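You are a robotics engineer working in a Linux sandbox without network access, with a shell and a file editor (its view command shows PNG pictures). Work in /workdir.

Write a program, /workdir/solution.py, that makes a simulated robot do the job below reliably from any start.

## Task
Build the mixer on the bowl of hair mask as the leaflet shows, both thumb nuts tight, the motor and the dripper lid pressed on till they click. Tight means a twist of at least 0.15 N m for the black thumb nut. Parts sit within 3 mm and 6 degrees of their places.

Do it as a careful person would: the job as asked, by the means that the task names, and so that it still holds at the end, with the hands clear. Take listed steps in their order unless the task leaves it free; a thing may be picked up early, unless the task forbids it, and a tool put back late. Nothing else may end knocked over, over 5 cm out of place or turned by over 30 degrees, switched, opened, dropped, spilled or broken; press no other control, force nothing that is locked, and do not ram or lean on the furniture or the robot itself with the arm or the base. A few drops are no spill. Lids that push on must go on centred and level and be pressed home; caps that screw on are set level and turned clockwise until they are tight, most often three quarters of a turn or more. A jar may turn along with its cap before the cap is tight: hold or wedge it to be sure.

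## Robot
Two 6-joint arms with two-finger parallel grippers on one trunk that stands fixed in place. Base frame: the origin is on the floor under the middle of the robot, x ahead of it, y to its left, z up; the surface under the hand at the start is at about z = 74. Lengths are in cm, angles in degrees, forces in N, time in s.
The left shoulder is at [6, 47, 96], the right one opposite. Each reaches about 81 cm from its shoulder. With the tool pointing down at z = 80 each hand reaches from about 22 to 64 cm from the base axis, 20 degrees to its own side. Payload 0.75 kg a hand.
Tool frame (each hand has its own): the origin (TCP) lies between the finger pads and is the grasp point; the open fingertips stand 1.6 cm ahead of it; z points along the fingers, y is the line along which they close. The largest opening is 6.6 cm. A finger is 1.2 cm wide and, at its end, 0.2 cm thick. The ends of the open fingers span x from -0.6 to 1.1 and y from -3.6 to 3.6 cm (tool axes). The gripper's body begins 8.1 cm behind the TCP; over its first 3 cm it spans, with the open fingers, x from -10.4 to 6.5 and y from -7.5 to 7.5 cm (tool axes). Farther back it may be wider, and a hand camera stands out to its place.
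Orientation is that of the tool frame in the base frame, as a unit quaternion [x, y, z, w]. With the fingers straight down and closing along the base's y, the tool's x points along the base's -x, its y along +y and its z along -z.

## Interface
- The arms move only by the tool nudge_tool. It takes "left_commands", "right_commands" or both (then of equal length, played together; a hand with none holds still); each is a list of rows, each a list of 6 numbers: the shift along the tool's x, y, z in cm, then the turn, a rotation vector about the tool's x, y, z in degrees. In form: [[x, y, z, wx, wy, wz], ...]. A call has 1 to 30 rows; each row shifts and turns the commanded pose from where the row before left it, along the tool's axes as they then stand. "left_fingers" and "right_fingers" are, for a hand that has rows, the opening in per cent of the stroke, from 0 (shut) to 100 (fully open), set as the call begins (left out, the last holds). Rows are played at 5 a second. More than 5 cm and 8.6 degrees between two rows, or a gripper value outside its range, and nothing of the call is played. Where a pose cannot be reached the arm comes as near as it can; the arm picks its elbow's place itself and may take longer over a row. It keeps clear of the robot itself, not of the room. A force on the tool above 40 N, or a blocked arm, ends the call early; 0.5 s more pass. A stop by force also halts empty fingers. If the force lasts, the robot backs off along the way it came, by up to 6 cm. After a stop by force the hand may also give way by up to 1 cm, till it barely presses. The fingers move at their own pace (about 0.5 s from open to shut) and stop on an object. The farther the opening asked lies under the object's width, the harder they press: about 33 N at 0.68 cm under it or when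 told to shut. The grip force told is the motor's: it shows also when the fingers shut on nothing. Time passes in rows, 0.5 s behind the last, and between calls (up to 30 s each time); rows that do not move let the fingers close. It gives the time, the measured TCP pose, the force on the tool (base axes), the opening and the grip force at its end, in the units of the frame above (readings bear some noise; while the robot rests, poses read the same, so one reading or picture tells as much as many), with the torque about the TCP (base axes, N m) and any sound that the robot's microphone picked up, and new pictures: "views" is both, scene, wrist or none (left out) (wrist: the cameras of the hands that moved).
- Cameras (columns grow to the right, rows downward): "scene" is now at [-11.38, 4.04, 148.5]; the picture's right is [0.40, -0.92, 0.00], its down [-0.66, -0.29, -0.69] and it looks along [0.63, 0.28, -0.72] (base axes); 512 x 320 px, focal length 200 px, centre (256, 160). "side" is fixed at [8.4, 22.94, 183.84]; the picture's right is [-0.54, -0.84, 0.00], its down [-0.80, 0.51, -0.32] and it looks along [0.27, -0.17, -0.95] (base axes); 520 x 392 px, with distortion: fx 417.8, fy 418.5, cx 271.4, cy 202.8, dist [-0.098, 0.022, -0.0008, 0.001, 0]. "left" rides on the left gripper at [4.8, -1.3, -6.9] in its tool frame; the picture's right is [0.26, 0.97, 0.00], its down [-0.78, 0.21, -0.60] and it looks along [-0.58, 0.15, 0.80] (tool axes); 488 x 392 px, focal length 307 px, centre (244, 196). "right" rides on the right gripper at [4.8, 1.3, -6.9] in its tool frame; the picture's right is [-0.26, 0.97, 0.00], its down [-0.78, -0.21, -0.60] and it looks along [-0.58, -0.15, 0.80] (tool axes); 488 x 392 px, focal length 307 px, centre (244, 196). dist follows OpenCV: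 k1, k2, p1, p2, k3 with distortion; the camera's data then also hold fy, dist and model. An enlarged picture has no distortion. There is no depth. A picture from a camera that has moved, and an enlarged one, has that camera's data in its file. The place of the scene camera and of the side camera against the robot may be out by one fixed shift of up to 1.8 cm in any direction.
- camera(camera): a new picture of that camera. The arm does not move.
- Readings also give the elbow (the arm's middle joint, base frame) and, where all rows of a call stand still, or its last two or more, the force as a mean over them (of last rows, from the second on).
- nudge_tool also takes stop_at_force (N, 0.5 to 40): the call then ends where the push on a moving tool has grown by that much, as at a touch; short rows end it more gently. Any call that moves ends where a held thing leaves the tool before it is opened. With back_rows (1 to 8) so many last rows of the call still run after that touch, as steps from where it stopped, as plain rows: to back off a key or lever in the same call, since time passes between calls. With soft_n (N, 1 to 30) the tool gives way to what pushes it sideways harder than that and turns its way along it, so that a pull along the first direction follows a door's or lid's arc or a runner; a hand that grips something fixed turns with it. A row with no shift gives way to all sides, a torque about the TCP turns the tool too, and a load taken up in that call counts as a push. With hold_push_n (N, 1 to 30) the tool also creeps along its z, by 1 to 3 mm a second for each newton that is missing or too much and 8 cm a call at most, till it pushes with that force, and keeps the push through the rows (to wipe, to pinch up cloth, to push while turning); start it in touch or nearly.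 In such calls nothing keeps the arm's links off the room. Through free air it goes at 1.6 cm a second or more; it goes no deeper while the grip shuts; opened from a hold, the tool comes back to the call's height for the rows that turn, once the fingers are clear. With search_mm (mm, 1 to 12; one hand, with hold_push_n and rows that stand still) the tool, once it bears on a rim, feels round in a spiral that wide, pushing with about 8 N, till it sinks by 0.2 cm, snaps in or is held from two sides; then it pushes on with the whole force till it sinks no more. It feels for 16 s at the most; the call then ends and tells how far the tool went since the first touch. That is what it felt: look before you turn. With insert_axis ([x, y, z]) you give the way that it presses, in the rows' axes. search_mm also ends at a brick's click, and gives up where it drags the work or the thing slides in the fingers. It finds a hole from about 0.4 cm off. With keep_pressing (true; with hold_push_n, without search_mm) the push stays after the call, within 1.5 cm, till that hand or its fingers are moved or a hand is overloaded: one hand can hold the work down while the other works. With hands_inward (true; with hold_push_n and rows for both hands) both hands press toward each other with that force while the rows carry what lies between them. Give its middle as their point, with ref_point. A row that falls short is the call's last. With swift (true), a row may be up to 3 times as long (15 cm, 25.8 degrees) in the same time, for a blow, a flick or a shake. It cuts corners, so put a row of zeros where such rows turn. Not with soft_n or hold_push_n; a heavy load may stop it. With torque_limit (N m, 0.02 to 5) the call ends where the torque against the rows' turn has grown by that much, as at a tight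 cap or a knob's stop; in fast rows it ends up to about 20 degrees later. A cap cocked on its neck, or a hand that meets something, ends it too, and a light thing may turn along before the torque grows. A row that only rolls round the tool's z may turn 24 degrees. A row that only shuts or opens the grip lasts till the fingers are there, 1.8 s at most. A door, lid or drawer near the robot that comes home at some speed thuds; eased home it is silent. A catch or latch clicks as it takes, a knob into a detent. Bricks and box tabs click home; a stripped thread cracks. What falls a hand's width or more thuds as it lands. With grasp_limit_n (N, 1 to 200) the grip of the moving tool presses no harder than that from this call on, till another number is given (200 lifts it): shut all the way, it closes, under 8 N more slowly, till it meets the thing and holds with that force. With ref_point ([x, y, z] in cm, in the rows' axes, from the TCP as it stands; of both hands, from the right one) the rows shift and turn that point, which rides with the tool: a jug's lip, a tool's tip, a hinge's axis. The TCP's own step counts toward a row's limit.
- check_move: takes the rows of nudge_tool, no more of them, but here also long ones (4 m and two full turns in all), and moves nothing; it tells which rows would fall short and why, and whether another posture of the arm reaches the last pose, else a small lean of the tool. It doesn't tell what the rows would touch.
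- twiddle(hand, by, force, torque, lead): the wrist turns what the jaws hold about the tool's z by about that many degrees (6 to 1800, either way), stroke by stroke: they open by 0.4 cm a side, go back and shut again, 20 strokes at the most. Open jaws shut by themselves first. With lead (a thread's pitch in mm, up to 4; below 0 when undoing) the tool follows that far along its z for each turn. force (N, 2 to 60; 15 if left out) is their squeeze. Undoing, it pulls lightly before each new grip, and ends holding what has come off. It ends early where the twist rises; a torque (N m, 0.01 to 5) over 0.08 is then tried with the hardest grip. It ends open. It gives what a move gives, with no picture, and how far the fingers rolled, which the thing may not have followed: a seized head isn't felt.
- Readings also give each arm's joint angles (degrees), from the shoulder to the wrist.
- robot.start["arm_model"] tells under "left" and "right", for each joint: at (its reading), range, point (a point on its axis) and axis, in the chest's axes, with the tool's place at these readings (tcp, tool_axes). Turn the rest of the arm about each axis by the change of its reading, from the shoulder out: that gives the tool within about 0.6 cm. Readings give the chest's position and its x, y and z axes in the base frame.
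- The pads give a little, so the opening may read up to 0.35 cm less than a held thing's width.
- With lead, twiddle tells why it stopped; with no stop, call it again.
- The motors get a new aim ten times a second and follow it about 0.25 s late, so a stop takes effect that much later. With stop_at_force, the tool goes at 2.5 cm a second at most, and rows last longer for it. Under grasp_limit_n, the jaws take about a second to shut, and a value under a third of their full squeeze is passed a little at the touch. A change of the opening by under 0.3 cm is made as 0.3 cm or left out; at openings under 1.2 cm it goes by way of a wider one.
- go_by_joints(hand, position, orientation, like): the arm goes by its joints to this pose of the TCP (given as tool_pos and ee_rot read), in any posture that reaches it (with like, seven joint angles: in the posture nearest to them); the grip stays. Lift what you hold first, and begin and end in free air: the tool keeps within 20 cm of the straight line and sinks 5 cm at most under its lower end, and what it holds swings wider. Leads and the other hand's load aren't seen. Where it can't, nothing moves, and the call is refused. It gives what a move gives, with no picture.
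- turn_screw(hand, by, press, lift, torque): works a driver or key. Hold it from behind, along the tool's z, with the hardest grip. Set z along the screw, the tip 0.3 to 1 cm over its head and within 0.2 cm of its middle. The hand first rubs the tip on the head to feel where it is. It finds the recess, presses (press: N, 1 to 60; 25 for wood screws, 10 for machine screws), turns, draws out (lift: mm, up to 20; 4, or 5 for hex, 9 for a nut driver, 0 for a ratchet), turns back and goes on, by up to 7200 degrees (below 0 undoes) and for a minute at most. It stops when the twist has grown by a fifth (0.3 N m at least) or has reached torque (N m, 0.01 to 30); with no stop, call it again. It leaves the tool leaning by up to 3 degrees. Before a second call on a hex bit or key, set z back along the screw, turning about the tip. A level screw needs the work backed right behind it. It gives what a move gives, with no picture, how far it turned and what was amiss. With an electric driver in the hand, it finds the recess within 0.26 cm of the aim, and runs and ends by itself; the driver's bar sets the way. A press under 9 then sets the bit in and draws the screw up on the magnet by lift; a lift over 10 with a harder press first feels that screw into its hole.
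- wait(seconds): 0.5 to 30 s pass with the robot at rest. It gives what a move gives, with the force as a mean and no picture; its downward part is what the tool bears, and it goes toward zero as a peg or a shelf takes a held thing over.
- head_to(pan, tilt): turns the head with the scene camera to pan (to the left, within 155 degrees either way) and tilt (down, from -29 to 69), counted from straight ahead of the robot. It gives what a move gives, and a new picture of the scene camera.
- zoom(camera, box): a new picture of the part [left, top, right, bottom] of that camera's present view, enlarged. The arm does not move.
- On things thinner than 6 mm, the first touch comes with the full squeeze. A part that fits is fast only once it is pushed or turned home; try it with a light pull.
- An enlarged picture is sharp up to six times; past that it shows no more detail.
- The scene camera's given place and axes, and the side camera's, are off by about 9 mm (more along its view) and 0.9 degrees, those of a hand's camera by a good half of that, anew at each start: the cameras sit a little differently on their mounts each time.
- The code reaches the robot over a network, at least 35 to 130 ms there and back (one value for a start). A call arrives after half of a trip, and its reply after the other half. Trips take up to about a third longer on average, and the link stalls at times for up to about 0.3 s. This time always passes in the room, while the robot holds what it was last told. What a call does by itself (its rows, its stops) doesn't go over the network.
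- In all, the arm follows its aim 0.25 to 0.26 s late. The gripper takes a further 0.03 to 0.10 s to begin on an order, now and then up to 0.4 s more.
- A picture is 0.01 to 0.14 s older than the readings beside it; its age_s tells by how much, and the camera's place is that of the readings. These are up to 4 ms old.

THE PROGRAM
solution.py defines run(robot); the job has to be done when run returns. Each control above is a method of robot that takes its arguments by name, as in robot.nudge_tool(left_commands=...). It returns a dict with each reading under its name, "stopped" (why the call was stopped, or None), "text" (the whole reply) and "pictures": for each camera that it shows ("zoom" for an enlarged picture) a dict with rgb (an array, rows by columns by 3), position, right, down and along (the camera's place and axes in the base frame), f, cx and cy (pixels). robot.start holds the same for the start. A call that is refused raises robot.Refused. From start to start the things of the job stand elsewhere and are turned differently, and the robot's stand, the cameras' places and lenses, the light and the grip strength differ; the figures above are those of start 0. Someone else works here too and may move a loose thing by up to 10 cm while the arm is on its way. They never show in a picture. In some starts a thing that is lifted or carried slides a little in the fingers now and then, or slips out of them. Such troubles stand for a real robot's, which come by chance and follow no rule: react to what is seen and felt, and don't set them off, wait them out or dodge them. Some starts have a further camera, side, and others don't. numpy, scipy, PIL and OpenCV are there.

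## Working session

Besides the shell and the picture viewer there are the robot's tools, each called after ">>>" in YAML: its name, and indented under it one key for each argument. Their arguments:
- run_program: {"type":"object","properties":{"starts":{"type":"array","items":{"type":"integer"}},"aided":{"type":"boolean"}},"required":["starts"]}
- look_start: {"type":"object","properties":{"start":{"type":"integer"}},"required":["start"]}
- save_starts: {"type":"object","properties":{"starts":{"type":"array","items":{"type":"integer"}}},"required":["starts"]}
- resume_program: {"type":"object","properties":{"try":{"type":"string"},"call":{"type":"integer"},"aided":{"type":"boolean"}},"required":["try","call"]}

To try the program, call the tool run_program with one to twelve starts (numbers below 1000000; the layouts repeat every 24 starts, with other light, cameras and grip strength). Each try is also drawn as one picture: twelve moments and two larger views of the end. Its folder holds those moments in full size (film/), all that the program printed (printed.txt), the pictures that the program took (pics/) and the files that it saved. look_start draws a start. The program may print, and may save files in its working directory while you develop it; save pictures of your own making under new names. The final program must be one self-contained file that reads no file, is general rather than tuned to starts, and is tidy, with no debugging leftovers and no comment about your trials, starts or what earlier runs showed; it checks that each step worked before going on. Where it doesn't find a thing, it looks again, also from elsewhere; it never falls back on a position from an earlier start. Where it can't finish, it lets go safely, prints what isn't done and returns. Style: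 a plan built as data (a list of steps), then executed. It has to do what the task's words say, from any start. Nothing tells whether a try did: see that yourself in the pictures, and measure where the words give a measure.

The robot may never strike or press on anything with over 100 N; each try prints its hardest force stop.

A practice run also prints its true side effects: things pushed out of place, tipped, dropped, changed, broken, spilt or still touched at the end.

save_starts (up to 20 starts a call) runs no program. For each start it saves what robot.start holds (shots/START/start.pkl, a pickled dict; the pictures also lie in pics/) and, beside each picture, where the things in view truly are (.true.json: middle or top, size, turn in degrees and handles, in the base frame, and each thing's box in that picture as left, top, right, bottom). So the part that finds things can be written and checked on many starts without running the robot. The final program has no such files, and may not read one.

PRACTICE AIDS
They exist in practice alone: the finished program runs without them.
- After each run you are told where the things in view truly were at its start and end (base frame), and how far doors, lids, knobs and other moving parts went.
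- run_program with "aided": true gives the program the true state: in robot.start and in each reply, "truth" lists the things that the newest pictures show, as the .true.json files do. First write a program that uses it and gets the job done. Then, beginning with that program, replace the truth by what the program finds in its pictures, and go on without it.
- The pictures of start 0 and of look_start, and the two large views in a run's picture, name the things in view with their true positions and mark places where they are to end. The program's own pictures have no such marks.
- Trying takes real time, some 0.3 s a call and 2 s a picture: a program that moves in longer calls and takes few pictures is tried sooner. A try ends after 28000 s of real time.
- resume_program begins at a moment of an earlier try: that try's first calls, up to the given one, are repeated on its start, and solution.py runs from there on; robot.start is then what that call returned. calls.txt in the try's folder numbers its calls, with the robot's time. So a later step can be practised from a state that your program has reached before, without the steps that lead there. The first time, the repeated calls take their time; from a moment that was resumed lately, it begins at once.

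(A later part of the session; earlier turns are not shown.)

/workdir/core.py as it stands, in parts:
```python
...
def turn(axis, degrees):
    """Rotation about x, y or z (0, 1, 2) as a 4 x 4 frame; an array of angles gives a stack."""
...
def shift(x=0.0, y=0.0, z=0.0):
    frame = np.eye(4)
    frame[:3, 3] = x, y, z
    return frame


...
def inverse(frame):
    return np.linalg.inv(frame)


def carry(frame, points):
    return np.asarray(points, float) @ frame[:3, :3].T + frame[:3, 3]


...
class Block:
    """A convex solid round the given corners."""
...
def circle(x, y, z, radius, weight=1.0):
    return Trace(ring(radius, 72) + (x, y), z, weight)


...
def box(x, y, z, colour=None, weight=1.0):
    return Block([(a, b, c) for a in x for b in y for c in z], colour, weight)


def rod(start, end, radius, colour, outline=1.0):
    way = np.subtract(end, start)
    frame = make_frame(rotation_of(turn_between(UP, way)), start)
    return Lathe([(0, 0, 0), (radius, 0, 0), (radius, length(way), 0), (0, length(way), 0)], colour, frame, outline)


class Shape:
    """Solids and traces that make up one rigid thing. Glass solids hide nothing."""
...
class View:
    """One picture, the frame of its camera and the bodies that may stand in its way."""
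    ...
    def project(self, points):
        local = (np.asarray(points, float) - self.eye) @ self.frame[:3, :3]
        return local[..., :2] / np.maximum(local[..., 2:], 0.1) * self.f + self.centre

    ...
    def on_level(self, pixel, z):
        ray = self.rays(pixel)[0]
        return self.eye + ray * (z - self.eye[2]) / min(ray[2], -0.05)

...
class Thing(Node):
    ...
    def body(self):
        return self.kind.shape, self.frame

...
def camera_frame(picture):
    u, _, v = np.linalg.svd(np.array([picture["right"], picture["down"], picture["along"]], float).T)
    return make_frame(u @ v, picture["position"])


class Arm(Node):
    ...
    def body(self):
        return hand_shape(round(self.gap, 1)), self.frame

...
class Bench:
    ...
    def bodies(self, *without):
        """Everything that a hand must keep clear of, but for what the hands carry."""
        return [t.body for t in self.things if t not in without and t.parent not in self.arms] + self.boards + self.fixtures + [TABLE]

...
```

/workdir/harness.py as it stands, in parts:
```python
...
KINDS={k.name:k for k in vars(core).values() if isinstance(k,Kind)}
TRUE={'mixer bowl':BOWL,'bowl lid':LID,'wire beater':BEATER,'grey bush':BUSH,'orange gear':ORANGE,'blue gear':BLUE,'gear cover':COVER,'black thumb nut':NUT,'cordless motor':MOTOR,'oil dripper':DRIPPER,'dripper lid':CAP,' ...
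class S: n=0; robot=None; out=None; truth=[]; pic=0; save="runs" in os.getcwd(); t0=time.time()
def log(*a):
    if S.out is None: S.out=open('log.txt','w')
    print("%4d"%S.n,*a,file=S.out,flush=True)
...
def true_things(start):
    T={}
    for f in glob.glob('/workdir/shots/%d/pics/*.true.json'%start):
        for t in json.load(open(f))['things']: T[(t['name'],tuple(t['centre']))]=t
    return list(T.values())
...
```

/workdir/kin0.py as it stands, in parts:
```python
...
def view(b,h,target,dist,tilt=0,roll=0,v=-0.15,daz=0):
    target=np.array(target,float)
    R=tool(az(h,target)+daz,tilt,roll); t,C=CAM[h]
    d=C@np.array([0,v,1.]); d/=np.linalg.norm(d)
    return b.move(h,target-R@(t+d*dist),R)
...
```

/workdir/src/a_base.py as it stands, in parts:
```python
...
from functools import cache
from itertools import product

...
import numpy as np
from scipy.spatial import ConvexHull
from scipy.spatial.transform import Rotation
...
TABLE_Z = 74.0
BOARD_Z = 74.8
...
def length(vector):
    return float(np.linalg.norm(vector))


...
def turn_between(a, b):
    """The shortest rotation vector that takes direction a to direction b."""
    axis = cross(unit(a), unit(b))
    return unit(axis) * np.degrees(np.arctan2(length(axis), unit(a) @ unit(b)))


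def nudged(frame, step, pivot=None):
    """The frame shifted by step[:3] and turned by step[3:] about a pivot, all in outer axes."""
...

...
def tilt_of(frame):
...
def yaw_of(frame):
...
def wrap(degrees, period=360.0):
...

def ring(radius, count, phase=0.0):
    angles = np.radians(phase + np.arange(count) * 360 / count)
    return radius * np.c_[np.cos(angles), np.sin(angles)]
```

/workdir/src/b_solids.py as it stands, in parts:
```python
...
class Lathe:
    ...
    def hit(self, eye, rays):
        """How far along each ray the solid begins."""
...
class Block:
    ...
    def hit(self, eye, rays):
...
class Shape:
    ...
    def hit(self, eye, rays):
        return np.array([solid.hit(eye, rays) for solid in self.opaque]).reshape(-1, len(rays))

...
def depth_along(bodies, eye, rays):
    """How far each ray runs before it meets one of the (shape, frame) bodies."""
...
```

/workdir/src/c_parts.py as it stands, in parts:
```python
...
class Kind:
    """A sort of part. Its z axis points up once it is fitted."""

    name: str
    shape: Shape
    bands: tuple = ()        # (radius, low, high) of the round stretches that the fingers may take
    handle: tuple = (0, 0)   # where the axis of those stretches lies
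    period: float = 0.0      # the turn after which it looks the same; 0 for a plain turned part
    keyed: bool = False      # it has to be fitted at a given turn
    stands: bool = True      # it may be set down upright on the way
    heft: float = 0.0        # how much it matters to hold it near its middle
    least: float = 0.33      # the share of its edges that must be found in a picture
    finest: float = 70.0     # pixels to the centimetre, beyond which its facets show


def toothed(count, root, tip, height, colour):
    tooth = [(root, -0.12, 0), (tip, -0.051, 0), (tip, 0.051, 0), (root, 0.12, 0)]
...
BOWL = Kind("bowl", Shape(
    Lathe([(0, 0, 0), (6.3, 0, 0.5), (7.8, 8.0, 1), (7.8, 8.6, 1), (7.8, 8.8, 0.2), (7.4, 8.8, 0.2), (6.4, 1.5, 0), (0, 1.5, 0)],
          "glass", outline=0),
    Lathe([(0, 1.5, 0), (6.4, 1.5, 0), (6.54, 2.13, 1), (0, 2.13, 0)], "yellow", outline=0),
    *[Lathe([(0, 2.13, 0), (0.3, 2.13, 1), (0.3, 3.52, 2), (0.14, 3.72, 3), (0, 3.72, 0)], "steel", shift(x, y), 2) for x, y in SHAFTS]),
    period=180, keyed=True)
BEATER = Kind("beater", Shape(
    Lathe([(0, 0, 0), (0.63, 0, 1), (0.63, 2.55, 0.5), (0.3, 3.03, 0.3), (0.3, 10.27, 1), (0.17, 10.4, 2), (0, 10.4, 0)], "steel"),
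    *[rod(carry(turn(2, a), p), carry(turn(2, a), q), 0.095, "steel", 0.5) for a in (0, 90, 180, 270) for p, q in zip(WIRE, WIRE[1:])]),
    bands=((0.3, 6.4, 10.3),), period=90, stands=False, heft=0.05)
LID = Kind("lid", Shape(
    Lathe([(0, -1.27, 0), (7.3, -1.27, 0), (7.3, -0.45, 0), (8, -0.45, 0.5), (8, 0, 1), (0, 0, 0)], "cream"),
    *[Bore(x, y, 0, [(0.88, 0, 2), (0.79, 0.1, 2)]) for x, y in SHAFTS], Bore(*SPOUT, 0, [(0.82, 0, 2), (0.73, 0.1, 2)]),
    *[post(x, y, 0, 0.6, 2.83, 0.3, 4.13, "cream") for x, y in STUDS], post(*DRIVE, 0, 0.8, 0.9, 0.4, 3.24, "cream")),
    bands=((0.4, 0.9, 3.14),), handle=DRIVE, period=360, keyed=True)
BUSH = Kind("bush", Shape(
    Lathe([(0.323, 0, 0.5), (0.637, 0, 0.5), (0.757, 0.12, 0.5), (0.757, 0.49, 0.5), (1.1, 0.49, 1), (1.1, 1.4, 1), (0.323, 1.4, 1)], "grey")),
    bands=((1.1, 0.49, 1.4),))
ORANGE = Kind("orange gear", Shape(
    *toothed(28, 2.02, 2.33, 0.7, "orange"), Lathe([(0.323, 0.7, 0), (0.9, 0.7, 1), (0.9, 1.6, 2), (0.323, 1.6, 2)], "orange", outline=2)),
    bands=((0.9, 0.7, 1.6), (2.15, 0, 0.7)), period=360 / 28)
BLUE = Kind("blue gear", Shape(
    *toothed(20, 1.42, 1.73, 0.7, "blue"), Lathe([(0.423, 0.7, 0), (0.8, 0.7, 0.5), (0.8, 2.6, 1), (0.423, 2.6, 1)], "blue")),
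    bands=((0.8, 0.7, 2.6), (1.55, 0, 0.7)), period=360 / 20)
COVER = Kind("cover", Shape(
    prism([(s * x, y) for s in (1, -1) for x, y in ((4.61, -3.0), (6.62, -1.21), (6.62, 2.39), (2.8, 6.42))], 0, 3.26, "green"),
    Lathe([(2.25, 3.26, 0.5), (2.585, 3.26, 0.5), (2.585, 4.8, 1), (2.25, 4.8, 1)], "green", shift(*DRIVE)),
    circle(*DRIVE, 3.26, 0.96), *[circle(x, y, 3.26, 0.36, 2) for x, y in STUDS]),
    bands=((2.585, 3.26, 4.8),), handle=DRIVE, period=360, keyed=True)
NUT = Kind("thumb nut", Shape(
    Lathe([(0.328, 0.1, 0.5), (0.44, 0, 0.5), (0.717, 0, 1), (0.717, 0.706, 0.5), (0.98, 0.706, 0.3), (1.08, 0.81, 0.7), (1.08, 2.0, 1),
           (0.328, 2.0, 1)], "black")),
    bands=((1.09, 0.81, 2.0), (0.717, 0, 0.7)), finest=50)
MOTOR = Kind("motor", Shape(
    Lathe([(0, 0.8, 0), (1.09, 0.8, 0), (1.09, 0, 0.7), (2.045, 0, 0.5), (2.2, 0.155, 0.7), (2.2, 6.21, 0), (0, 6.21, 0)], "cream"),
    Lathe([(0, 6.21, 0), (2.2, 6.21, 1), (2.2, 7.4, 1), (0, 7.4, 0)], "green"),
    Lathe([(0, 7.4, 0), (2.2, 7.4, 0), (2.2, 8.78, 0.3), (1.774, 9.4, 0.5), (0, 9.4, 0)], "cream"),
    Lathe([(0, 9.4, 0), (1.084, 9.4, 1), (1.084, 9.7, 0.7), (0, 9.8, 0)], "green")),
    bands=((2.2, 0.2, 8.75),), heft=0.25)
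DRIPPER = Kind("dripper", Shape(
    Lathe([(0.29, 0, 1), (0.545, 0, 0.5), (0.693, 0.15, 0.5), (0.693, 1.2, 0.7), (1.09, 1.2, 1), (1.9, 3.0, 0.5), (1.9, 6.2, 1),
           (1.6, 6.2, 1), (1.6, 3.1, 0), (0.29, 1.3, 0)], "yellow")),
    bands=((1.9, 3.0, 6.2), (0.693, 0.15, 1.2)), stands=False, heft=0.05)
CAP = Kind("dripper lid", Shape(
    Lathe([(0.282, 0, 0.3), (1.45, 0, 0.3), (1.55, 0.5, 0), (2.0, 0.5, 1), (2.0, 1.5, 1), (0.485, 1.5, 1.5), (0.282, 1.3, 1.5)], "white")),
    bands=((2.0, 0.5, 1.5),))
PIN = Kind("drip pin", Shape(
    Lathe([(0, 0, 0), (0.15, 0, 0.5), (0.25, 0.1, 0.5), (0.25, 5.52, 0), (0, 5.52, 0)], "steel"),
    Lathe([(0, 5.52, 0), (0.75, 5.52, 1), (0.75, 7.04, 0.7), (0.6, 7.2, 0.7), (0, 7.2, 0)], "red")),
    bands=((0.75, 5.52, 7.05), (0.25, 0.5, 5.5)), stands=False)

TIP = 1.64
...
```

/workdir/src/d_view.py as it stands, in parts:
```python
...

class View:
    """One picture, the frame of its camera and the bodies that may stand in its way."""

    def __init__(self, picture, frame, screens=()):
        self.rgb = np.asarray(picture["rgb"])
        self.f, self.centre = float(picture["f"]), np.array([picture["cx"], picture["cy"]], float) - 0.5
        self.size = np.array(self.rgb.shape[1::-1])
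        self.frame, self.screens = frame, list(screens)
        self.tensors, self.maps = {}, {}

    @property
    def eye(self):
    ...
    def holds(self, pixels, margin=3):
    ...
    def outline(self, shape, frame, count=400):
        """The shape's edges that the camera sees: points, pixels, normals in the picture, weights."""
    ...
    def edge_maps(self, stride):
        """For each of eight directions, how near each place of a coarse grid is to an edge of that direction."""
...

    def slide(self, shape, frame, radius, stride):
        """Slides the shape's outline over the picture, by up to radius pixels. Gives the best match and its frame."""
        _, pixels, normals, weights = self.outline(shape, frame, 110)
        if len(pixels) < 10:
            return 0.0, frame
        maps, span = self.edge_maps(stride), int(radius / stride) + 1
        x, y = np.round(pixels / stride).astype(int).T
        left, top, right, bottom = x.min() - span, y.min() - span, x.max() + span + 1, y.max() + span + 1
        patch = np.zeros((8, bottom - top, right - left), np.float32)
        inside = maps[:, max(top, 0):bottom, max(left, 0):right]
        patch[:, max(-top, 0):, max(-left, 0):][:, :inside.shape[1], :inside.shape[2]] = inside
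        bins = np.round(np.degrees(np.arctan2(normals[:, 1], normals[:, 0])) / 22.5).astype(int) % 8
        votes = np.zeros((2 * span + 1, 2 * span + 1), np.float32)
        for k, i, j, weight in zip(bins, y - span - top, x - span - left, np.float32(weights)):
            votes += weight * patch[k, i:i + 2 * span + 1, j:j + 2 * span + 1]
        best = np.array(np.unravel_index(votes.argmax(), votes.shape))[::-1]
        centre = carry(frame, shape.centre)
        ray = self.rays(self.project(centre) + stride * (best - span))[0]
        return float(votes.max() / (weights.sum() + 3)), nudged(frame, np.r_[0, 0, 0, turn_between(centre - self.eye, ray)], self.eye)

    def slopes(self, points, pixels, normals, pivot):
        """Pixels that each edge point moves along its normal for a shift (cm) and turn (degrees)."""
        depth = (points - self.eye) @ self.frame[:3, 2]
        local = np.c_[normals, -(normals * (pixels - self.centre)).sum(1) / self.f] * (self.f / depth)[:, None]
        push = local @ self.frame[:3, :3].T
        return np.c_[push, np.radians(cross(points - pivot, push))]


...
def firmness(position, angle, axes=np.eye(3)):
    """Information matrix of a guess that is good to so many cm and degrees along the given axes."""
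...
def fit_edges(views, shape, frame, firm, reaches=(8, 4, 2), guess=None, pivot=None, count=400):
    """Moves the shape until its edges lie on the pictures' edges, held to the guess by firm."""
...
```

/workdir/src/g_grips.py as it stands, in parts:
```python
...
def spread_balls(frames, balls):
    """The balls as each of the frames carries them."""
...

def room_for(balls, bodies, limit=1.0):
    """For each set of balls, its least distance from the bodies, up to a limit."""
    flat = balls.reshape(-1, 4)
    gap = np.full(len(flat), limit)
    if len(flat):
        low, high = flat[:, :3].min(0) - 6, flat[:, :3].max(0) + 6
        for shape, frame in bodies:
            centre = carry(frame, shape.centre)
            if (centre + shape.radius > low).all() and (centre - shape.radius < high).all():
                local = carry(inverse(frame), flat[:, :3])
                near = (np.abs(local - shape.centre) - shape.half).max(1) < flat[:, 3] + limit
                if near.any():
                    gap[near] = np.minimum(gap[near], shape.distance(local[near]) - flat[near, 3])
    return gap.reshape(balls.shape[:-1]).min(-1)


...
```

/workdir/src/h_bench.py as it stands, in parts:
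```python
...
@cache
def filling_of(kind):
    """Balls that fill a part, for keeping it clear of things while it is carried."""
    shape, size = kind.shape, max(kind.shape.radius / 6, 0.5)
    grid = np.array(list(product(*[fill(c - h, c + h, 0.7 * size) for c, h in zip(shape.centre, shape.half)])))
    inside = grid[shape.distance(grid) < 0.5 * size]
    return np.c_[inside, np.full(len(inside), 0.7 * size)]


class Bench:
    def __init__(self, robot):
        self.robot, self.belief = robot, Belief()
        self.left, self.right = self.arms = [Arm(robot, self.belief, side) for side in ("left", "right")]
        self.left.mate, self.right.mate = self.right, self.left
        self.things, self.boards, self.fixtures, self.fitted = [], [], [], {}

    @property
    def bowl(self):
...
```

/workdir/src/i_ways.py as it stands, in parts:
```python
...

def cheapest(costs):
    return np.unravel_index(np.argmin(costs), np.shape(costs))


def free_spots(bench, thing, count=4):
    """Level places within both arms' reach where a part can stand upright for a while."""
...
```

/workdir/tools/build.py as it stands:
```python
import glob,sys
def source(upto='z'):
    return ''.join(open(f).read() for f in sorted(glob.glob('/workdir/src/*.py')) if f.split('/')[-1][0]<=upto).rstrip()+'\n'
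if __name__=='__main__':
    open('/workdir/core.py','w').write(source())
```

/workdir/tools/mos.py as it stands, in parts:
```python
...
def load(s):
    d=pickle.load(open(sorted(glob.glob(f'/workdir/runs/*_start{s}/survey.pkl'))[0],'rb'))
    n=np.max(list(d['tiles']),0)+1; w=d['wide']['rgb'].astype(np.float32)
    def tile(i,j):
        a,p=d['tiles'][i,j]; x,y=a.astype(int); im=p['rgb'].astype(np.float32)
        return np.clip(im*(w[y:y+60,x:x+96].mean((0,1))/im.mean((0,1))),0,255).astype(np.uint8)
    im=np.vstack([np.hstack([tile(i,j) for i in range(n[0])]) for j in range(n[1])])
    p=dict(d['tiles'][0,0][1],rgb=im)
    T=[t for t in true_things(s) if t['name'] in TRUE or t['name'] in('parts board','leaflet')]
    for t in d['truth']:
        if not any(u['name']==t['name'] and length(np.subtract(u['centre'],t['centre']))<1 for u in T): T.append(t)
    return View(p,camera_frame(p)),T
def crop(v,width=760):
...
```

```bash
cd /workdir; cat > tools/brd.py <<'E'
from mos import *
for s in range(20):
    T=true_things(s)
    try: T=load(s)[1]
    except IndexError: pass
    out=[]
    for t in T:
        if t['name']=='parts board':
            F=inverse(shift(*t['centre'])@turn(2,t['yaw']))
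            out.append(('B',round(t['yaw']),t['size'][:2],*[(u['name'][:5],*carry(F,u['centre'])[:2].round(1).tolist()) for u in T if (u['name']=='red drip pin' or u['name']=='oil dripper' and u['centre'][2]>78) and t['centre'][1]<15]))
        if t['name']=='leaflet': out.append(('L',t['centre'],t['yaw'],t['size']))
    print(s,*[str(o).replace("'","").replace(' ','') for o in out])
E
cd tools; python3 brd.py; python3 - <<'E'
from mos import *
v,T=load(3)
R=[t for t in T if t['name']=='parts board']
out=[]
for p,w in (((60.5,-12.5,77),5),((60.5,-27.5,78),6),((39.5,24.5,76),7)):
    c=v.project(np.array(p)+(2.2,-1.5,0.8)).astype(int); r=int(w*11); out.append(cv2.resize(v.rgb[c[1]-r:c[1]+r,c[0]-r:c[0]+r],(300,300),interpolation=cv2.INTER_CUBIC))
d=pickle.load(open('/workdir/runs/037_start8/survey.pkl','rb'))['wide']; w=View(d,camera_frame(d)); c=w.project((75,30,85)).astype(int)
out.append(cv2.resize(w.rgb[max(c[1]-55,0):c[1]+55,c[0]-60:c[0]+60],(330,300),interpolation=cv2.INTER_CUBIC))
cv2.imwrite('/workdir/v/a.jpg',np.hstack(out)[:,:,::-1])
E
```

```text
0 (B,-92,[27.0,31.0],(redd,6.0,11.0)) (B,-91,[27.0,31.0])
1
2
3
4
5
6
7
8
9
10
11
12
13
14
15
16
17
18
19
```

View /workdir/v/a.jpg

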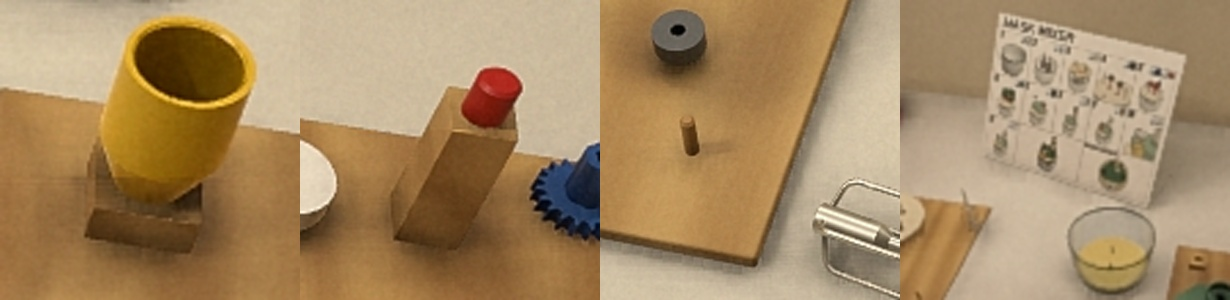

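```bash
cd /workdir/tools; python3 - <<'E'
from mos import *
d=pickle.load(open('/workdir/runs/037_start8/survey.pkl','rb'))['wide']; w=View(d,camera_frame(d)); c=w.project((75,30,85)).astype(int)
o=np.array([c[0]-60,max(c[1]-55,0)]); k=np.array([330/120,300/110])
for p,z in (((983,160),74),((1150,207),74),((1000,12),100.5),((1185,55),100.5)):
    print(w.on_level(o+(np.array(p)-(900,0)+.5)/k-.5,z))
E
cd ..; python3 - <<'E'
import re
p='src/c_parts.py'; s=open(p).read()
s=s.replace('''    finest: float = 70.0     # pixels to the centimetre, beyond which its facets show
''','''    finest: float = 70.0     # pixels to the centimetre, beyond which its facets show
    rests: tuple = (0,)      # the tilts at which it may lie
    lift: float = 3.0        # how far it has to go straight up when it is taken
''')
s=s.replace("period=90, stands=False, heft=0.05)","period=90, stands=False, heft=0.05, rests=(0, 101))")
s=s.replace("    bands=((1.1, 0.49, 1.4),))","    bands=((1.1, 0.49, 1.4),), rests=(0, 49, 90, 180))")
s=s.replace("period=360 / 28)","period=360 / 28, rests=(0, 148, 180))").replace("period=360 / 20)","period=360 / 20, rests=(0, 112, 180))")
s=s.replace("finest=50)","finest=50, rests=(0, 90, 180))").replace("heft=0.25)","heft=0.25, rests=(0, 90, 180))")
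s=s.replace("(0.693, 0.15, 1.2)), stands=False, heft=0.05)","(0.693, 0.15, 1.2)), stands=False, heft=0.05, rests=(0, 66, 90, 180))")
s=s.replace("    bands=((2.0, 0.5, 1.5),))","    bands=((2.0, 0.5, 1.5),), rests=(0, 180))")
s=s.replace('''(0.25, 0.5, 5.5)), stands=False)
''','''(0.25, 0.5, 5.5)), stands=False, rests=(0, 86), lift=6.5)
PLANK = box((-13.5, 13.5), (-15.5, 15.5), (0, 0.8), "wood")
PEG_BOARD = Kind("board with pegs", Shape(PLANK), period=180, keyed=True)
HOLDER_BOARD = Kind("board with holders", Shape(PLANK), period=180, keyed=True)
LEAFLET = Kind("leaflet", Shape(Block([(x, y, z) for y in (-21, 21) for x, z in ((0, 0), (12, 26.5), (19, 0))], "white")), period=360, keyed=True)
''')
open(p,'w').write(s)
E
```

```text
[83.45 53.3  74.  ]
[75.08 13.14 74.  ]
[ 99.25  50.27 100.5 ]
[ 88.23  10.06 100.5 ]
```

```bash
cd /workdir; python3 - <<'E'
p='src/c_parts.py'; s=open(p).read()
s=s.replace('''LEAFLET = Kind("leaflet", Shape(Block([(x, y, z) for y in (-21, 21) for x, z in ((0, 0), (12, 26.5), (19, 0))], "white")), period=360, keyed=True)
''','''LEAFLET = Kind("leaflet", Shape(*[Block([(x, y, z) for y in (-21, 21) for x, z in ((0, 0), (13.5, 26.5), (back, 0))], "white", weight)
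                                  for back, weight in ((0.3, 1), (10, 0))]), period=360, keyed=True)
''')
open(p,'w').write(s)
p='src/d_view.py'; s=open(p).read()
a=s.index('    def slide(self'); b=s.index('    def slopes(self')
s=s[:a]+'''    def edge_votes(self, shape, frame, span, stride):
        """How well the shape's outline fits the picture for each shift on the coarse grid."""
        _, pixels, normals, weights = self.outline(shape, frame, 110)
        bins = np.round(np.degrees(np.arctan2(normals[:, 1], normals[:, 0])) / 22.5).astype(int) % 8
        return gather(self.edge_maps(stride), bins, pixels / stride, weights / (weights.sum() + 3), span)

    def slide(self, shape, frame, radius, stride):
        """Slides the shape's outline over the picture, by up to radius pixels. Gives the best match and its frame."""
        span = int(radius / stride) + 1
        votes = self.edge_votes(shape, frame, span, stride)
        centre = carry(frame, shape.centre)
        ray = self.rays(self.project(centre) + stride * (np.array(cheapest(-votes))[::-1] - span))[0]
        return float(votes.max()), nudged(frame, np.r_[0, 0, 0, turn_between(centre - self.eye, ray)], self.eye) if votes.any() else frame

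    def tint_maps(self, stride):
        """For each of the tints, how well each place of a coarse grid matches it. The table and the boards tell the light."""
        if ("tints", stride) not in self.maps:
            image = cv2.blur(self.rgb, (stride + 1, stride + 1))[::stride, ::stride]
            red, green, blue = np.moveaxis(np.log(image.astype(np.float32) + 6), 2, 0)
            pixels = self.project([(x, y, TABLE_Z) for x in range(30, 66) for y in range(-45, 66)])
            x, y = (pixels[self.holds(pixels)] / stride).astype(int).T
            hues = np.c_[(red - green)[y, x], (blue - green)[y, x]]
            casts = np.array(list(product(np.arange(-0.1, 0.25, 0.01), np.arange(-0.3, 0.1, 0.01))))
            near = cKDTree(np.vstack([hues, hues - TINTS["wood"][0][:2], casts[::7]])).query_ball_point(casts, 0.03, return_length=True)
            cast = casts[near.argmax()].astype(np.float32)
            rough = cv2.medianBlur(cv2.resize(self.rgb[..., 0], None, fx=100 / self.f, fy=100 / self.f, interpolation=cv2.INTER_AREA), 25)
            light = np.log(cv2.resize(rough, red.shape[::-1]).astype(np.float32) + 6)
            tint = red - green - cast[0], blue - green - cast[1], red - light
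            self.maps["tints", stride] = np.array([np.exp(-0.25 * sum(((t - m) / s) ** 2 for t, m, s in zip(tint, middle, spread)))
                                                   for middle, spread in TINTS.values()])
        return self.maps["tints", stride]

    def tint_votes(self, shape, frame, span, stride):
        """How well the shape's colours fit the picture, and end where it ends, for each shift on the coarse grid."""
        corners = self.project(carry(frame, shape.hull))
        pixels = corners.min(0) + np.ptp(corners, axis=0) * SCATTER
        pixels = pixels[self.holds(pixels)]
        rays = self.rays(pixels)
        depths = shape.hit(carry(inverse(frame), self.eye), rays @ frame[:3, :3])
        open_view = depth_along(self.screens, self.eye, rays) > np.minimum(depths.min(0), length(carry(frame, shape.centre) - self.eye))
        on = np.isfinite(depths.min(0))
        tints = np.array([list(TINTS).index(solid.colour) for solid in shape.opaque])[depths.argmin(0)]
        tints[~on] = np.bincount(tints[on], minlength=1).argmax()
        weights = open_view * np.where(on, 1 / (1 + (on & open_view).sum()), -0.5 / (1 + (~on).sum()))
        return gather(self.tint_maps(stride), tints, pixels / stride, weights, span)

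'''+s[b:]
s=s.replace('''

class View:''','''
# red and blue against green, and brightness, as logarithms and against the white table; then how far each may stray
TINTS = {"wood": ((0.205, -0.39, -0.03), (0.05, 0.1, 0.4)), "steel": ((0.06, -0.1, -0.25), (0.08, 0.14, 0.25)),
         "blue": ((-0.35, 0.55, -1.2), (0.25, 0.25, 0.6)), "mask": ((0.06, -0.37, 0.07), (0.045, 0.1, 0.25)),
         "grey": ((0.0, 0.04, -0.58), (0.06, 0.09, 0.22)), "green": ((-0.27, -0.16, -0.35), (0.09, 0.11, 0.5)),
         "red": ((1.1, -0.23, -0.3), (0.25, 0.25, 0.4)), "white": ((0.0, 0.02, 0.12), (0.04, 0.06, 0.25)),
         "yellow": ((0.27, -1.4, -0.35), (0.1, 0.4, 0.5)), "cream": ((0.035, -0.11, 0.05), (0.04, 0.05, 0.3)),
         "orange": ((0.6, -0.5, 0.0), (0.15, 0.2, 0.4)), "black": ((0.02, 0.0, -1.35), (0.09, 0.12, 0.35))}
SCATTER = 1.3 * (np.arange(140)[:, None] * (0.7549, 0.5698) % 1) - 0.15


def gather(maps, layers, places, weights, span):
    """The weighted sum of the maps' values at the places, for every shift of up to span."""
    votes = np.zeros((2 * span + 1, 2 * span + 1), np.float32)
    for layer, (x, y), weight in zip(layers, np.round(places).astype(int) - span, np.float32(weights)):
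        patch = maps[layer, max(y, 0):y + 2 * span + 1, max(x, 0):x + 2 * span + 1]
        votes[max(-y, 0):, max(-x, 0):][:patch.shape[0], :patch.shape[1]] += weight * patch
    return votes


class View:''',1)
open(p,'w').write(s)
p='src/a_base.py'; s=open(p).read()
s=s.replace("import ConvexHull","import ConvexHull, cKDTree")
s=s.replace('''def ring(radius''','''def cheapest(costs):
    return np.unravel_index(np.argmin(costs), np.shape(costs))


def ring(radius''')
open(p,'w').write(s)
p='src/i_ways.py'; s=open(p).read()
s=s.replace('''def cheapest(costs):
    return np.unravel_index(np.argmin(costs), np.shape(costs))


''','')
open(p,'w').write(s)
p='src/c_parts.py'; s=open(p).read()
s=s.replace('(0, 2.13, 0)], "yellow"','(0, 2.13, 0)], "mask"')
open(p,'w').write(s)
p='src/b_solids.py'; s=open(p).read()
s=s.replace("for solid in self.opaque]).reshape(-1, len(rays))","for solid in self.opaque])")
open(p,'w').write(s)
E
cat > src/h2_spot.py <<'E'
# ---------------------------------------------------------------- making out parts in a picture


@dataclass
class Sighting:
    frame: np.ndarray
    score: float


@cache
def resting_frames(kind):
    """For each tilt at which a part may lie, its frames at all turns, with its middle over the origin."""
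    shape, found = kind.shape, []
    for tilt in kind.rests:
        upright = tilt % 180 == 0
        whole = kind.period if upright else 360
        count = max(int(whole / np.clip(55 / max(shape.half[:2 if upright else 3]), 5, 30)), 1)
        frame = turn(1, tilt) @ turn(2, kind.period / 2)
        frame = shift(*-carry(frame, shape.centre)[:2], -carry(frame, shape.hull)[:, 2].min()) @ frame
        found.append(turn(2, np.arange(count) * whole / count) @ frame)
    return found


def hunches(view, kind, place, radius):
    """Rough matches of a part within a radius of a place on the bench, a few for each tilt."""
    shape, scale = kind.shape, view.scale(place)
    stride = 2 if shape.radius * scale < 70 else 4 if shape.radius * scale < 180 else 8
    span, found = int(radius * scale / stride) + 1, []
    for rests in resting_frames(kind):
        frames = shift(*place) @ rests
        if view.tint_votes(shape, frames[0], span, stride).max() > 0.1:
            votes = np.array([view.edge_votes(shape, frame, span, stride) + 0.3 * view.tint_votes(shape, frame, span, stride) for frame in frames])
            for _ in range(2):
                k, row, column = cheapest(-votes)
                centre = carry(frames[k], shape.centre)
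                moved = view.on_level(view.project(centre) + stride * (np.array([column, row]) - span), centre[2])
                found.append(Sighting(shift(*moved - centre) @ frames[k], float(votes.max())))
                apart = int(0.6 * shape.half[0] * scale / stride) + 2
                votes[:, max(row - apart, 0):row + apart, max(column - apart, 0):column + apart] = -1
    return found


def sharpened(view, kind, frame):
    shape = kind.shape
    size = shape.radius * view.scale(carry(frame, shape.centre))
    firm = firmness((1.0, 1.0, 0.15), (0.5, 0.5, 10) if len(kind.rests) == 1 and kind is not COVER else 12)
    fit = fit_edges([view], shape, frame, firm, (20, 12, 8, 4, 2) if size > 100 else (10, 6, 4, 2) if size > 40 else (4, 3, 2))
    return Sighting(fit.frame, fit.score * fit.seen / (fit.seen + 10) + 0.5 * float(view.tint_votes(shape, fit.frame, 0, 2)[0, 0]))


def sightings(view, kind, places, radius, count=10):
    """Frames at which the picture may show a part near one of the places, the likeliest first."""
    screens, view.screens = view.screens, []
    rough = sorted((hunch for place in places for hunch in hunches(view, kind, place, radius)), key=lambda hunch: -hunch.score)
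    view.screens, balls, found = screens, filling_of(kind), []
    for hunch in rough:
        if len(found) < count and room_for(spread_balls(hunch.frame, balls), [body for body in screens if body[0].half[2] < 20]) > -1.5:
            found.append(sharpened(view, kind, hunch.frame))
    return sorted(found, key=lambda sighting: -sighting.score)


E
mv src/h2_spot.py src/h_spot.py; mv src/h_bench.py src/h_table.py; python3 - <<'E'
p='/workdir/src/h_table.py'; s=open(p).read()
a=s.index('@cache\ndef filling_of'); b=s.index('class Bench:')
f=s[a:b]; open(p,'w').write(s[:a]+s[b:])
p='/workdir/src/g_grips.py'; s=open(p).read()
s=s.replace('def room_for(',f+'def room_for(',1); open(p,'w').write(s)
E
python3 tools/build.py; cat > tools/det0.py <<'E'
from mos import *
places=[np.array([x,y,BOARD_Z]) for x in (33,49,65) for y in range(-40,80,16)]
for s in map(int,sys.argv[1:]):
    v,T=load(s); t0=time.time(); out=[]
    for c in sightings(v,PEG_BOARD,places,11,6):
        if all(length(c.frame[:3,3]-o.frame[:3,3])>10 for o in out): out.append(c)
    L=sightings(v,LEAFLET,[np.array([x,y,TABLE_Z]) for x in (72,88) for y in (0,16,32)],11,6)
    print(s,[(c.frame[:3,3],round(yaw_of(c.frame)),round(c.score,2)) for c in out+L[:1]],'%.0fs'%(time.time()-t0))
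    ims=[]
    for c in sorted(out[:2],key=lambda c:-c.frame[1,3]):
        F=c.frame@turn(2,0 if yaw_of(c.frame)<0 else 180); g=np.stack(np.meshgrid(np.arange(-15,15,.1),np.arange(17,-17,-.1)),-1)
        P=v.project(carry(F,np.dstack([g,np.full(g.shape[:2],.8)]))).astype(np.float32); ims.append(cv2.remap(v.rgb,P,None,cv2.INTER_LINEAR))
    cv2.imwrite('/workdir/v/b%d.png'%s,np.hstack(ims)[:,:,::-1])
E
cd tools; python3 det0.py 0 4 6 8 17; python3 mont.py ../v/a.jpg 2 1 ../v/b4.png ../v/b6.png ../v/b8.png ../v/b17.png
```

```text
0 [(array([ 46.27, -12.18,  73.85]), -92, 0.9), (array([44.33, 49.51, 74.04]), -91, 0.89), (array([68.24, 17.64, 73.26]), 4, 0.89)] 2s
4 [(array([ 50.62, -13.52,  73.35]), 94, 0.95), (array([47.96, 42.09, 73.97]), 91, 0.88), (array([79.05, -7.67, 73.99]), -179, 0.81)] 3s
6 [(array([40.59, -6.74, 73.45]), 90, 0.9), (array([39.27, 51.74, 74.61]), 89, 0.84), (array([67.18, 27.71, 74.4 ]), -5, 0.96)] 2s
8 [(array([52.36, 58.73, 73.59]), 91, 0.98), (array([47.99, -7.43, 74.81]), 90, 0.84), (array([41.3 , 60.09, 74.83]), -179, 0.56), (array([79.2, -8.2, 74. ]), 180, 0.98)] 2s
17 [(array([44.42, 50.57, 73.75]), -94, 1.01), (array([ 42.97, -10.38,  74.8 ]), 91, 0.59), (array([70.26, 15.11, 74.28]), 12, 0.92)] 2s
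```

View /workdir/v/a.jpg

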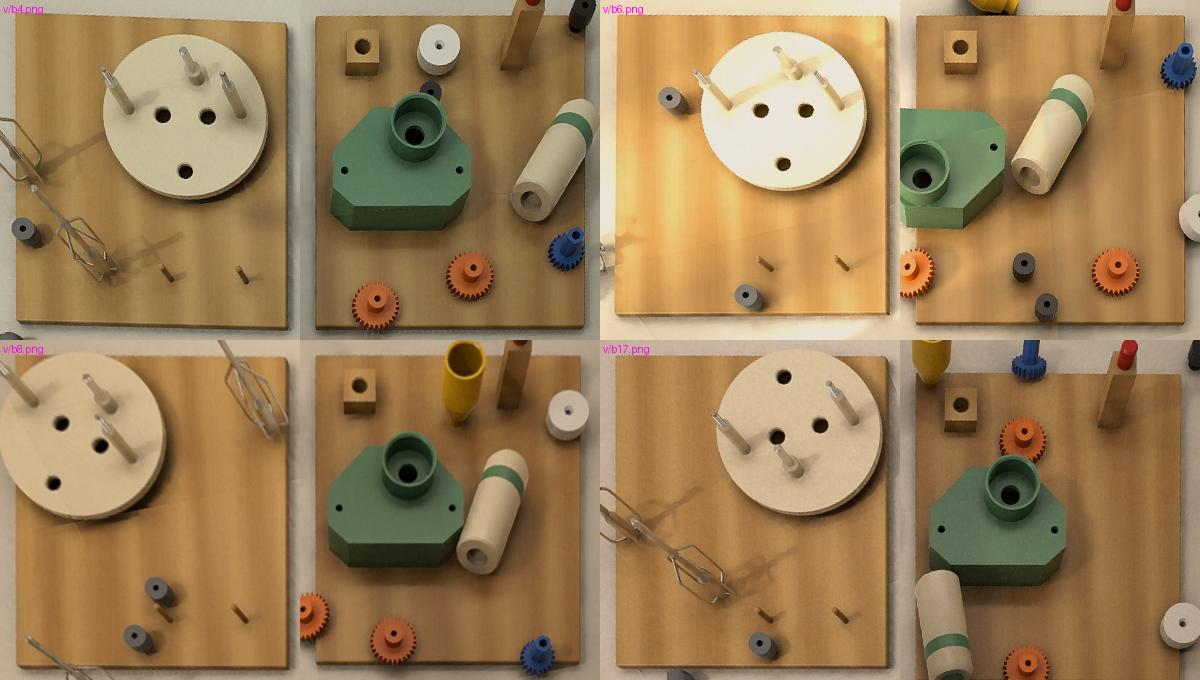

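```bash
cd /workdir; python3 - <<'E'
def edit(p,*pairs):
    s=open(p).read()
    for a,b in pairs:
        assert a in s,(p,a); s=s.replace(a,b)
    open(p,'w').write(s)
open('tools/ed.py','w').write('''def edit(p,*pairs):
    p='/workdir/'+p; s=open(p).read()
    for a,b in pairs:
        assert s.count(a)==1,(p,s.count(a),a); s=s.replace(a,b)
    open(p,'w').write(s)
def between(p,a,b,new):
    p='/workdir/'+p; s=open(p).read(); i=s.index(a); j=s.index(b,i) if b else len(s)
    open(p,'w').write(s[:i]+new+s[j:])
''')
import sys; sys.path.insert(0,'tools')
from ed import *
between('src/c_parts.py','PEG_BOARD =','TIP =','''PEG_BOARD = Kind("board with pegs", Shape(PLANK, *[rod((x, -11, 0.8), (x, -11, 2.8), 0.28, "wood", 2) for x in (2, 9.5)]), period=360, keyed=True)
HOLDER_BOARD = Kind("board with holders", Shape(
    PLANK, box((-10.6, -7.4), (9.4, 12.6), (0.8, 2.2), "wood"), box((4.9, 7.1), (9.9, 12.1), (0.8, 6.6), "wood")), period=360, keyed=True)
LEAFLET = Kind("leaflet", Shape(*[Block([(x, y, z) for y in (-21, 21) for x, z in ((0, 0), (13.5, 26.5), (back, 0))], "white", weight)
                                  for back, weight in ((0.3, 1), (13.5, 0))]), period=90, keyed=True)
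BOARDS = (HOLDER_BOARD, PEG_BOARD)
STOCK = (*BOARDS, LEAFLET, BOWL, LID, COVER, MOTOR, DRIPPER, ORANGE, ORANGE, BLUE, PIN, CAP, NUT, NUT, BUSH, BUSH, BEATER, BEATER)

''')
between('src/d_view.py','            pixels = self.project([(x, y, TABLE_Z)','            tint = red','''            skip = red.shape[1] // 60
            rays = self.rays(stride * skip * np.argwhere(np.isfinite(red[::skip, ::skip]))[:, ::-1])
            far = (TABLE_Z - self.eye[2]) / np.minimum(rays[:, 2], -0.05)
            benched = (np.abs(self.eye + far[:, None] * rays - (50, 15, 0))[:, :2] < (28, 65)).all(1)
            hues = np.c_[(red - green)[::skip, ::skip].ravel(), (blue - green)[::skip, ::skip].ravel()][benched]
            casts = np.array(list(product(np.arange(-0.1, 0.22, 0.01), np.arange(-0.28, 0.1, 0.01))), np.float32)
            tree = cKDTree(np.vstack([hues, hues - TINTS["wood"][0][:2], casts.mean(0)]))
            cast = casts[tree.query_ball_point(casts, 0.03, return_length=True).argmax()]
            shrink = min(1.3 * np.median(far) / self.f, 0.5)
            rough = cv2.medianBlur(cv2.resize(self.rgb[..., 0], None, fx=shrink, fy=shrink, interpolation=cv2.INTER_AREA), 25)
            light = np.log(cv2.resize(rough, red.shape[::-1]).astype(np.float32) + 6)
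''')
edit('src/d_view.py',('''        rays = self.rays(pixels)
        depths''','''        if not len(pixels):
            return np.zeros((2 * span + 1, 2 * span + 1), np.float32)
        rays = self.rays(pixels)
        depths'''))
between('src/h_spot.py','        frame = turn(1, tilt)','    return found','''        frame = turn(1, tilt) @ turn(2, 0 if upright else kind.period / 2)
        frame = shift(*-carry(frame, shape.centre)[:2], -carry(frame, shape.hull)[:, 2].min()) @ frame
        found.append(turn(2, (np.arange(count) / count - 0.5) * whole) @ frame)
''')
between('src/h_spot.py','def sharpened','','''def sharpened(view, kind, frame):
    """Fits a rough match closely, and rates it by its edges and its colours."""
    shape = kind.shape
    size = shape.radius * view.scale(carry(frame, shape.centre))
    firm = firmness((1.0, 1.0, 0.15), (0.5, 0.5, 10) if kind in STEADY else 12)
    fit = fit_edges([view], shape, frame, firm, (26, 18, 12, 8, 4, 2) if size > 100 else (10, 6, 4, 2) if size > 40 else (4, 3, 2))
    return Sighting(fit.frame, fit.score * fit.seen / (fit.seen + 10) + 0.5 * float(view.tint_votes(shape, fit.frame, 0, 2)[0, 0]))


def is_free(kind, frame, bodies):
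    """Whether a part can be at a frame without lying within one of the bodies."""
    return np.mean(room_for(spread_balls(frame, filling_of(kind) * (1, 1, 1, 0))[:, None], bodies) < 0.3) < 0.35


def sightings(view, kind, places, radius, count=10):
    """Frames at which the picture may show a part near one of the places, the likeliest first."""
    screens, view.screens = view.screens, []
    level = TABLE_Z if kind in STEADY else BOARD_Z
    places = [np.r_[place[:2], level] for place in places]
    rough = [hunch for place in places if view.holds(view.project(place), -20) for hunch in hunches(view, kind, place, radius)]
    view.screens = screens
    free = (hunch for hunch in sorted(rough, key=lambda hunch: -hunch.score) if is_free(kind, hunch.frame, screens))
    found = [sharpened(view, kind, hunch.frame) for hunch in islice(free, count)]
    return sorted((seen for seen in found if is_free(kind, seen.frame, screens)), key=lambda seen: -seen.score)


''')
edit('src/a_base.py',('import product','import islice, product'))
edit('src/c_parts.py',('STOCK =','STEADY = (*BOARDS, LEAFLET, BOWL)   # these stand flat on the table\nSTOCK ='))
E
python3 tools/build.py; cat > tools/det.py <<'E'
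from mos import *
places=[(x,y) for x in (31,47,63) for y in range(-38,80,16)]
for s in map(int,sys.argv[1:]):
    v,T=load(s); t0=time.time(); v.screens=[]; out=[]; off=None; res=[]
    im=v.rgb.copy()
    for k in STOCK:
        c=sightings(v,k,[(x,y) for x in (72,88) for y in (0,16,32)] if k is LEAFLET else places,10,6 if k in STEADY else 12)
        if not c: res.append((k,None,0)); continue
        F=c[0].frame; cen=carry(F,k.shape.centre)
        rival=max([o.score for o in c if length(carry(o.frame,k.shape.centre)-cen)>3 or k in BOARDS and abs(wrap(yaw_of(o.frame)-yaw_of(F)))>30] or [0])
        for p in v.outline(k.shape,F)[1]: cv2.circle(im,tuple(p.round().astype(int).tolist()),0,(255,0,255),-1)
        v.screens.append((k.shape,shift(z=-0.6*(k in BOARDS))@F)); res.append((k,c[0],rival))
    def err(k,c):
        cen=carry(c.frame,k.shape.centre); tt=[t for t in T if TRUE.get(t['name']) is k]
        return min([(v.on_level(v.project(cen),t['centre'][2])-t['centre'],t) for t in tt],key=lambda e:length(e[0])) if tt else (None,None)
    off=np.median([err(k,c)[0] for k,c,r in res if c and err(k,c)[0] is not None],0)
    for i,(k,c,r) in enumerate(res):
        if c is None: out.append(k.name+' NONE'); continue
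        e,t=err(k,c); x='%s %.2f'%(k.name.split()[-1][:4],c.score)
        if k not in STOCK[i+1:] and r>c.score-0.2: x+='/%.2f'%r
        if t:
            if length(e-off)>1.6: x+=' OFF%.0f'%length(e-off)
            if abs(tilt_of(c.frame)-t['tilt'])>20 and abs(180-tilt_of(c.frame)-t['tilt'])>20*(t['tilt']>30 and t['tilt']<150): x+=' T%d/%d'%(tilt_of(c.frame),t['tilt'])
            if k.keyed and abs(wrap(yaw_of(c.frame)-t['yaw'],k.period))>8: x+=' Y%d'%wrap(yaw_of(c.frame)-t['yaw'],k.period)
        elif k in STEADY: x+=' y%d'%yaw_of(c.frame)
        out.append(x)
    print(s,'%.0fs'%(time.time()-t0),', '.join(out),flush=True)
    lo,hi=crop(v); cv2.imwrite('/workdir/v/d%d.png'%s,im[lo[1]:hi[1],lo[0]:hi[0],::-1])
E
cd tools; python3 det.py 0 2 3 4 6 8 > ../v/o1 & python3 det.py 9 11 12 13 14 17 > ../v/o2; wait; cat ../v/o1 ../v/o2
```

```text
0 45s hold 0.89/0.79 y-92, pegs 0.96/0.89 y-91, leaf 0.89 y4, bowl 0.96, lid 0.96, cove 1.14, moto 1.03, drip 0.77/0.66, gear 0.53 T172/0, gear 0.50/0.48 OFF107 T155/0, gear 0.65/0.63 OFF54 T115/0, pin 0.56/0.50 OFF5 T80/0, lid 0.89, nut 0.84, nut 0.79/0.62, bush 0.76, bush 0.69/0.68, beat 0.74, beat 0.52/0.49 OFF15 T97/0
2 44s hold 0.71/0.65 y-92, pegs 0.78/0.69 y87, leaf 0.82/0.79 y4, bowl 0.69, lid 0.71 OFF2, cove 0.65/0.48, moto 0.69, drip 0.65/0.59, gear 0.63 T148/0, gear 0.61/0.48 T153/0, gear 0.68/0.68 OFF63 T114/0, pin 0.53/0.52 OFF4 T85/0, lid 0.91 T177/0, nut 0.76, nut 0.76, bush 0.80 OFF18 T56/0, bush 0.64/0.64 OFF3, beat 0.46 OFF8 T96/0, beat 0.45/0.43 OFF28 T94/0
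3 48s hold 0.92/0.92 y-91, pegs 1.09 y-91, leaf 0.86 y2, bowl 0.92, lid 0.87, cove 1.07, moto 0.93, drip 0.91, gear 0.53 T177/15, gear 0.50/0.44 T174/0, gear 0.63/0.60, pin 0.59/0.58 OFF7 T108/0, lid 1.03, nut 0.96, nut 0.79/0.68, bush 0.86, bush 0.81/0.79, beat 0.67, beat 0.55/0.52
4 48s hold 0.95/0.91 y-85, pegs 1.08/0.96 y-89, leaf 0.92 y20, bowl 0.96, lid 0.94, cove 1.05, moto 0.95, drip 0.83, gear 0.58 OFF2 T153/0, gear 0.56/0.49 T151/0, gear 0.69/0.57, pin 0.79 T87/0, lid 1.08, nut 0.92, nut 0.59/0.45 OFF65, bush 0.78, bush 0.78/0.72 OFF17 T51/90, beat 0.71, beat 0.52/0.46 OFF22 T103/0
6 49s hold 0.94 y-89, pegs 1.13 y-90, leaf 0.95 y-5, bowl 0.89, lid 0.59, cove 1.06, moto 0.98, drip 0.96, gear 0.75, gear 0.51/0.43 OFF73 T151/21, gear 0.70/0.66, pin 0.56/0.55 T100/0, lid 0.92, nut 0.88, nut 0.84/0.73 OFF5, bush 0.99, bush 0.80/0.74, beat 0.46 OFF15, beat 0.46/0.41 OFF14
8 45s hold 0.90/0.83 y-90, pegs 1.02/0.98 y-89, leaf 0.98 y-14, bowl 0.98, lid 0.86, cove 1.01, moto 0.96, drip 0.83/0.65, gear 0.62 T164/16, gear 0.48/0.38 T149/0, gear 0.74 T108/0, pin 0.65/0.58 T88/0, lid 0.96, nut 0.84, nut 0.82 T84/180, bush 0.78, bush 0.74/0.69, beat 0.69, beat 0.65
9 48s hold 0.90/0.78 y-89, pegs 0.90/0.87 y-85, leaf 0.96 y17, bowl 0.93, lid 0.73, cove 1.10, moto 1.08, drip 0.94, gear 0.53 T139/18, gear 0.44/0.38 OFF47 T152/18, gear 0.74 T106/0, pin 0.56/0.56 OFF98 T99/0, lid 1.03, nut 0.92 T87/180, nut 0.89, bush 0.85, bush 0.78/0.69 OFF17 T43/0, beat 0.55 OFF26 T103/0, beat 0.44/0.42 OFF12 T109/0
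11 44s hold 0.88/0.77 y-92, pegs 0.92/0.91 y-92, leaf 0.89 y10, bowl 0.89, lid 0.93, cove 0.98, moto 0.98, drip 0.75, gear 0.66, gear 0.56/0.39 T147/0, gear 0.70/0.61 T107/0, pin 0.60/0.51 OFF5 T79/0, lid 0.78, nut 0.84 T84/180, nut 0.82, bush 0.78, bush 0.77/0.74, beat 0.68, beat 0.54/0.47 OFF46 T99/0
12 47s hold 0.91/0.88 y89, pegs 1.06 y-90, leaf 0.98 y1, bowl 0.99, lid 0.89, cove 1.00, moto 1.09, drip 0.73/0.53, gear 0.51 OFF3 T154/0, gear 0.48/0.41 T171/0, gear 0.67/0.67 OFF74 T119/0, pin 0.61/0.61 OFF6 T93/0, lid 1.06, nut 0.87 T87/180, nut 0.68/0.62, bush 0.83 OFF17 T51/90, bush 0.80/0.73, beat 0.69, beat 0.56/0.43 OFF26 T102/0
13 47s hold 0.94/0.76 y-90, pegs 1.07/0.94 y-91, leaf 0.73/0.70 y-14, bowl 1.00, lid 0.97, cove 1.07, moto 1.03, drip 0.76, gear 0.52 OFF2 T140/0, gear 0.51/0.46 OFF78 T151/0, gear 0.74/0.74 OFF30 T115/21, pin 0.73/0.54 OFF97 T80/0, lid 0.96, nut 0.96, nut 0.89/0.70, bush 0.92, bush 0.85/0.76, beat 0.74 T91/0, beat 0.76/0.66
14 50s hold 0.68/0.62 y-90, pegs 0.74/0.68 y-90, leaf 0.73/0.65 y-7, bowl 0.91, lid 0.66 OFF2, cove 0.91, moto 0.82, drip 0.75, gear 0.70, gear 0.67/0.50, gear 0.61/0.59 OFF66 T114/29, pin 0.59/0.49 OFF5 T89/0, lid 0.74, nut 0.81, nut 0.77, bush 0.73 OFF2, bush 0.72/0.65 OFF2, beat 0.62 T103/0, beat 0.49/0.41 OFF33 T98/0
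17 48s hold 0.89/0.86 y-88, pegs 1.03/0.85 y-93, leaf 0.92 y12, bowl 0.94, lid 0.92, cove 1.02, moto 1.02, drip 0.99, gear 0.76, gear 0.65, gear 0.60/0.59 T123/26, pin 0.82 T88/0, lid 1.09, nut 0.95, nut 0.88/0.68, bush 0.89, bush 0.72/0.70 OFF21 T53/90, beat 0.46 OFF19 T101/0, beat 0.41/0.38 OFF12 T104/0
```

```bash
cd /workdir; python3 tools/mont.py v/a.jpg 1 0.85 v/d9.png v/d14.png
```

```text
(no output)
```

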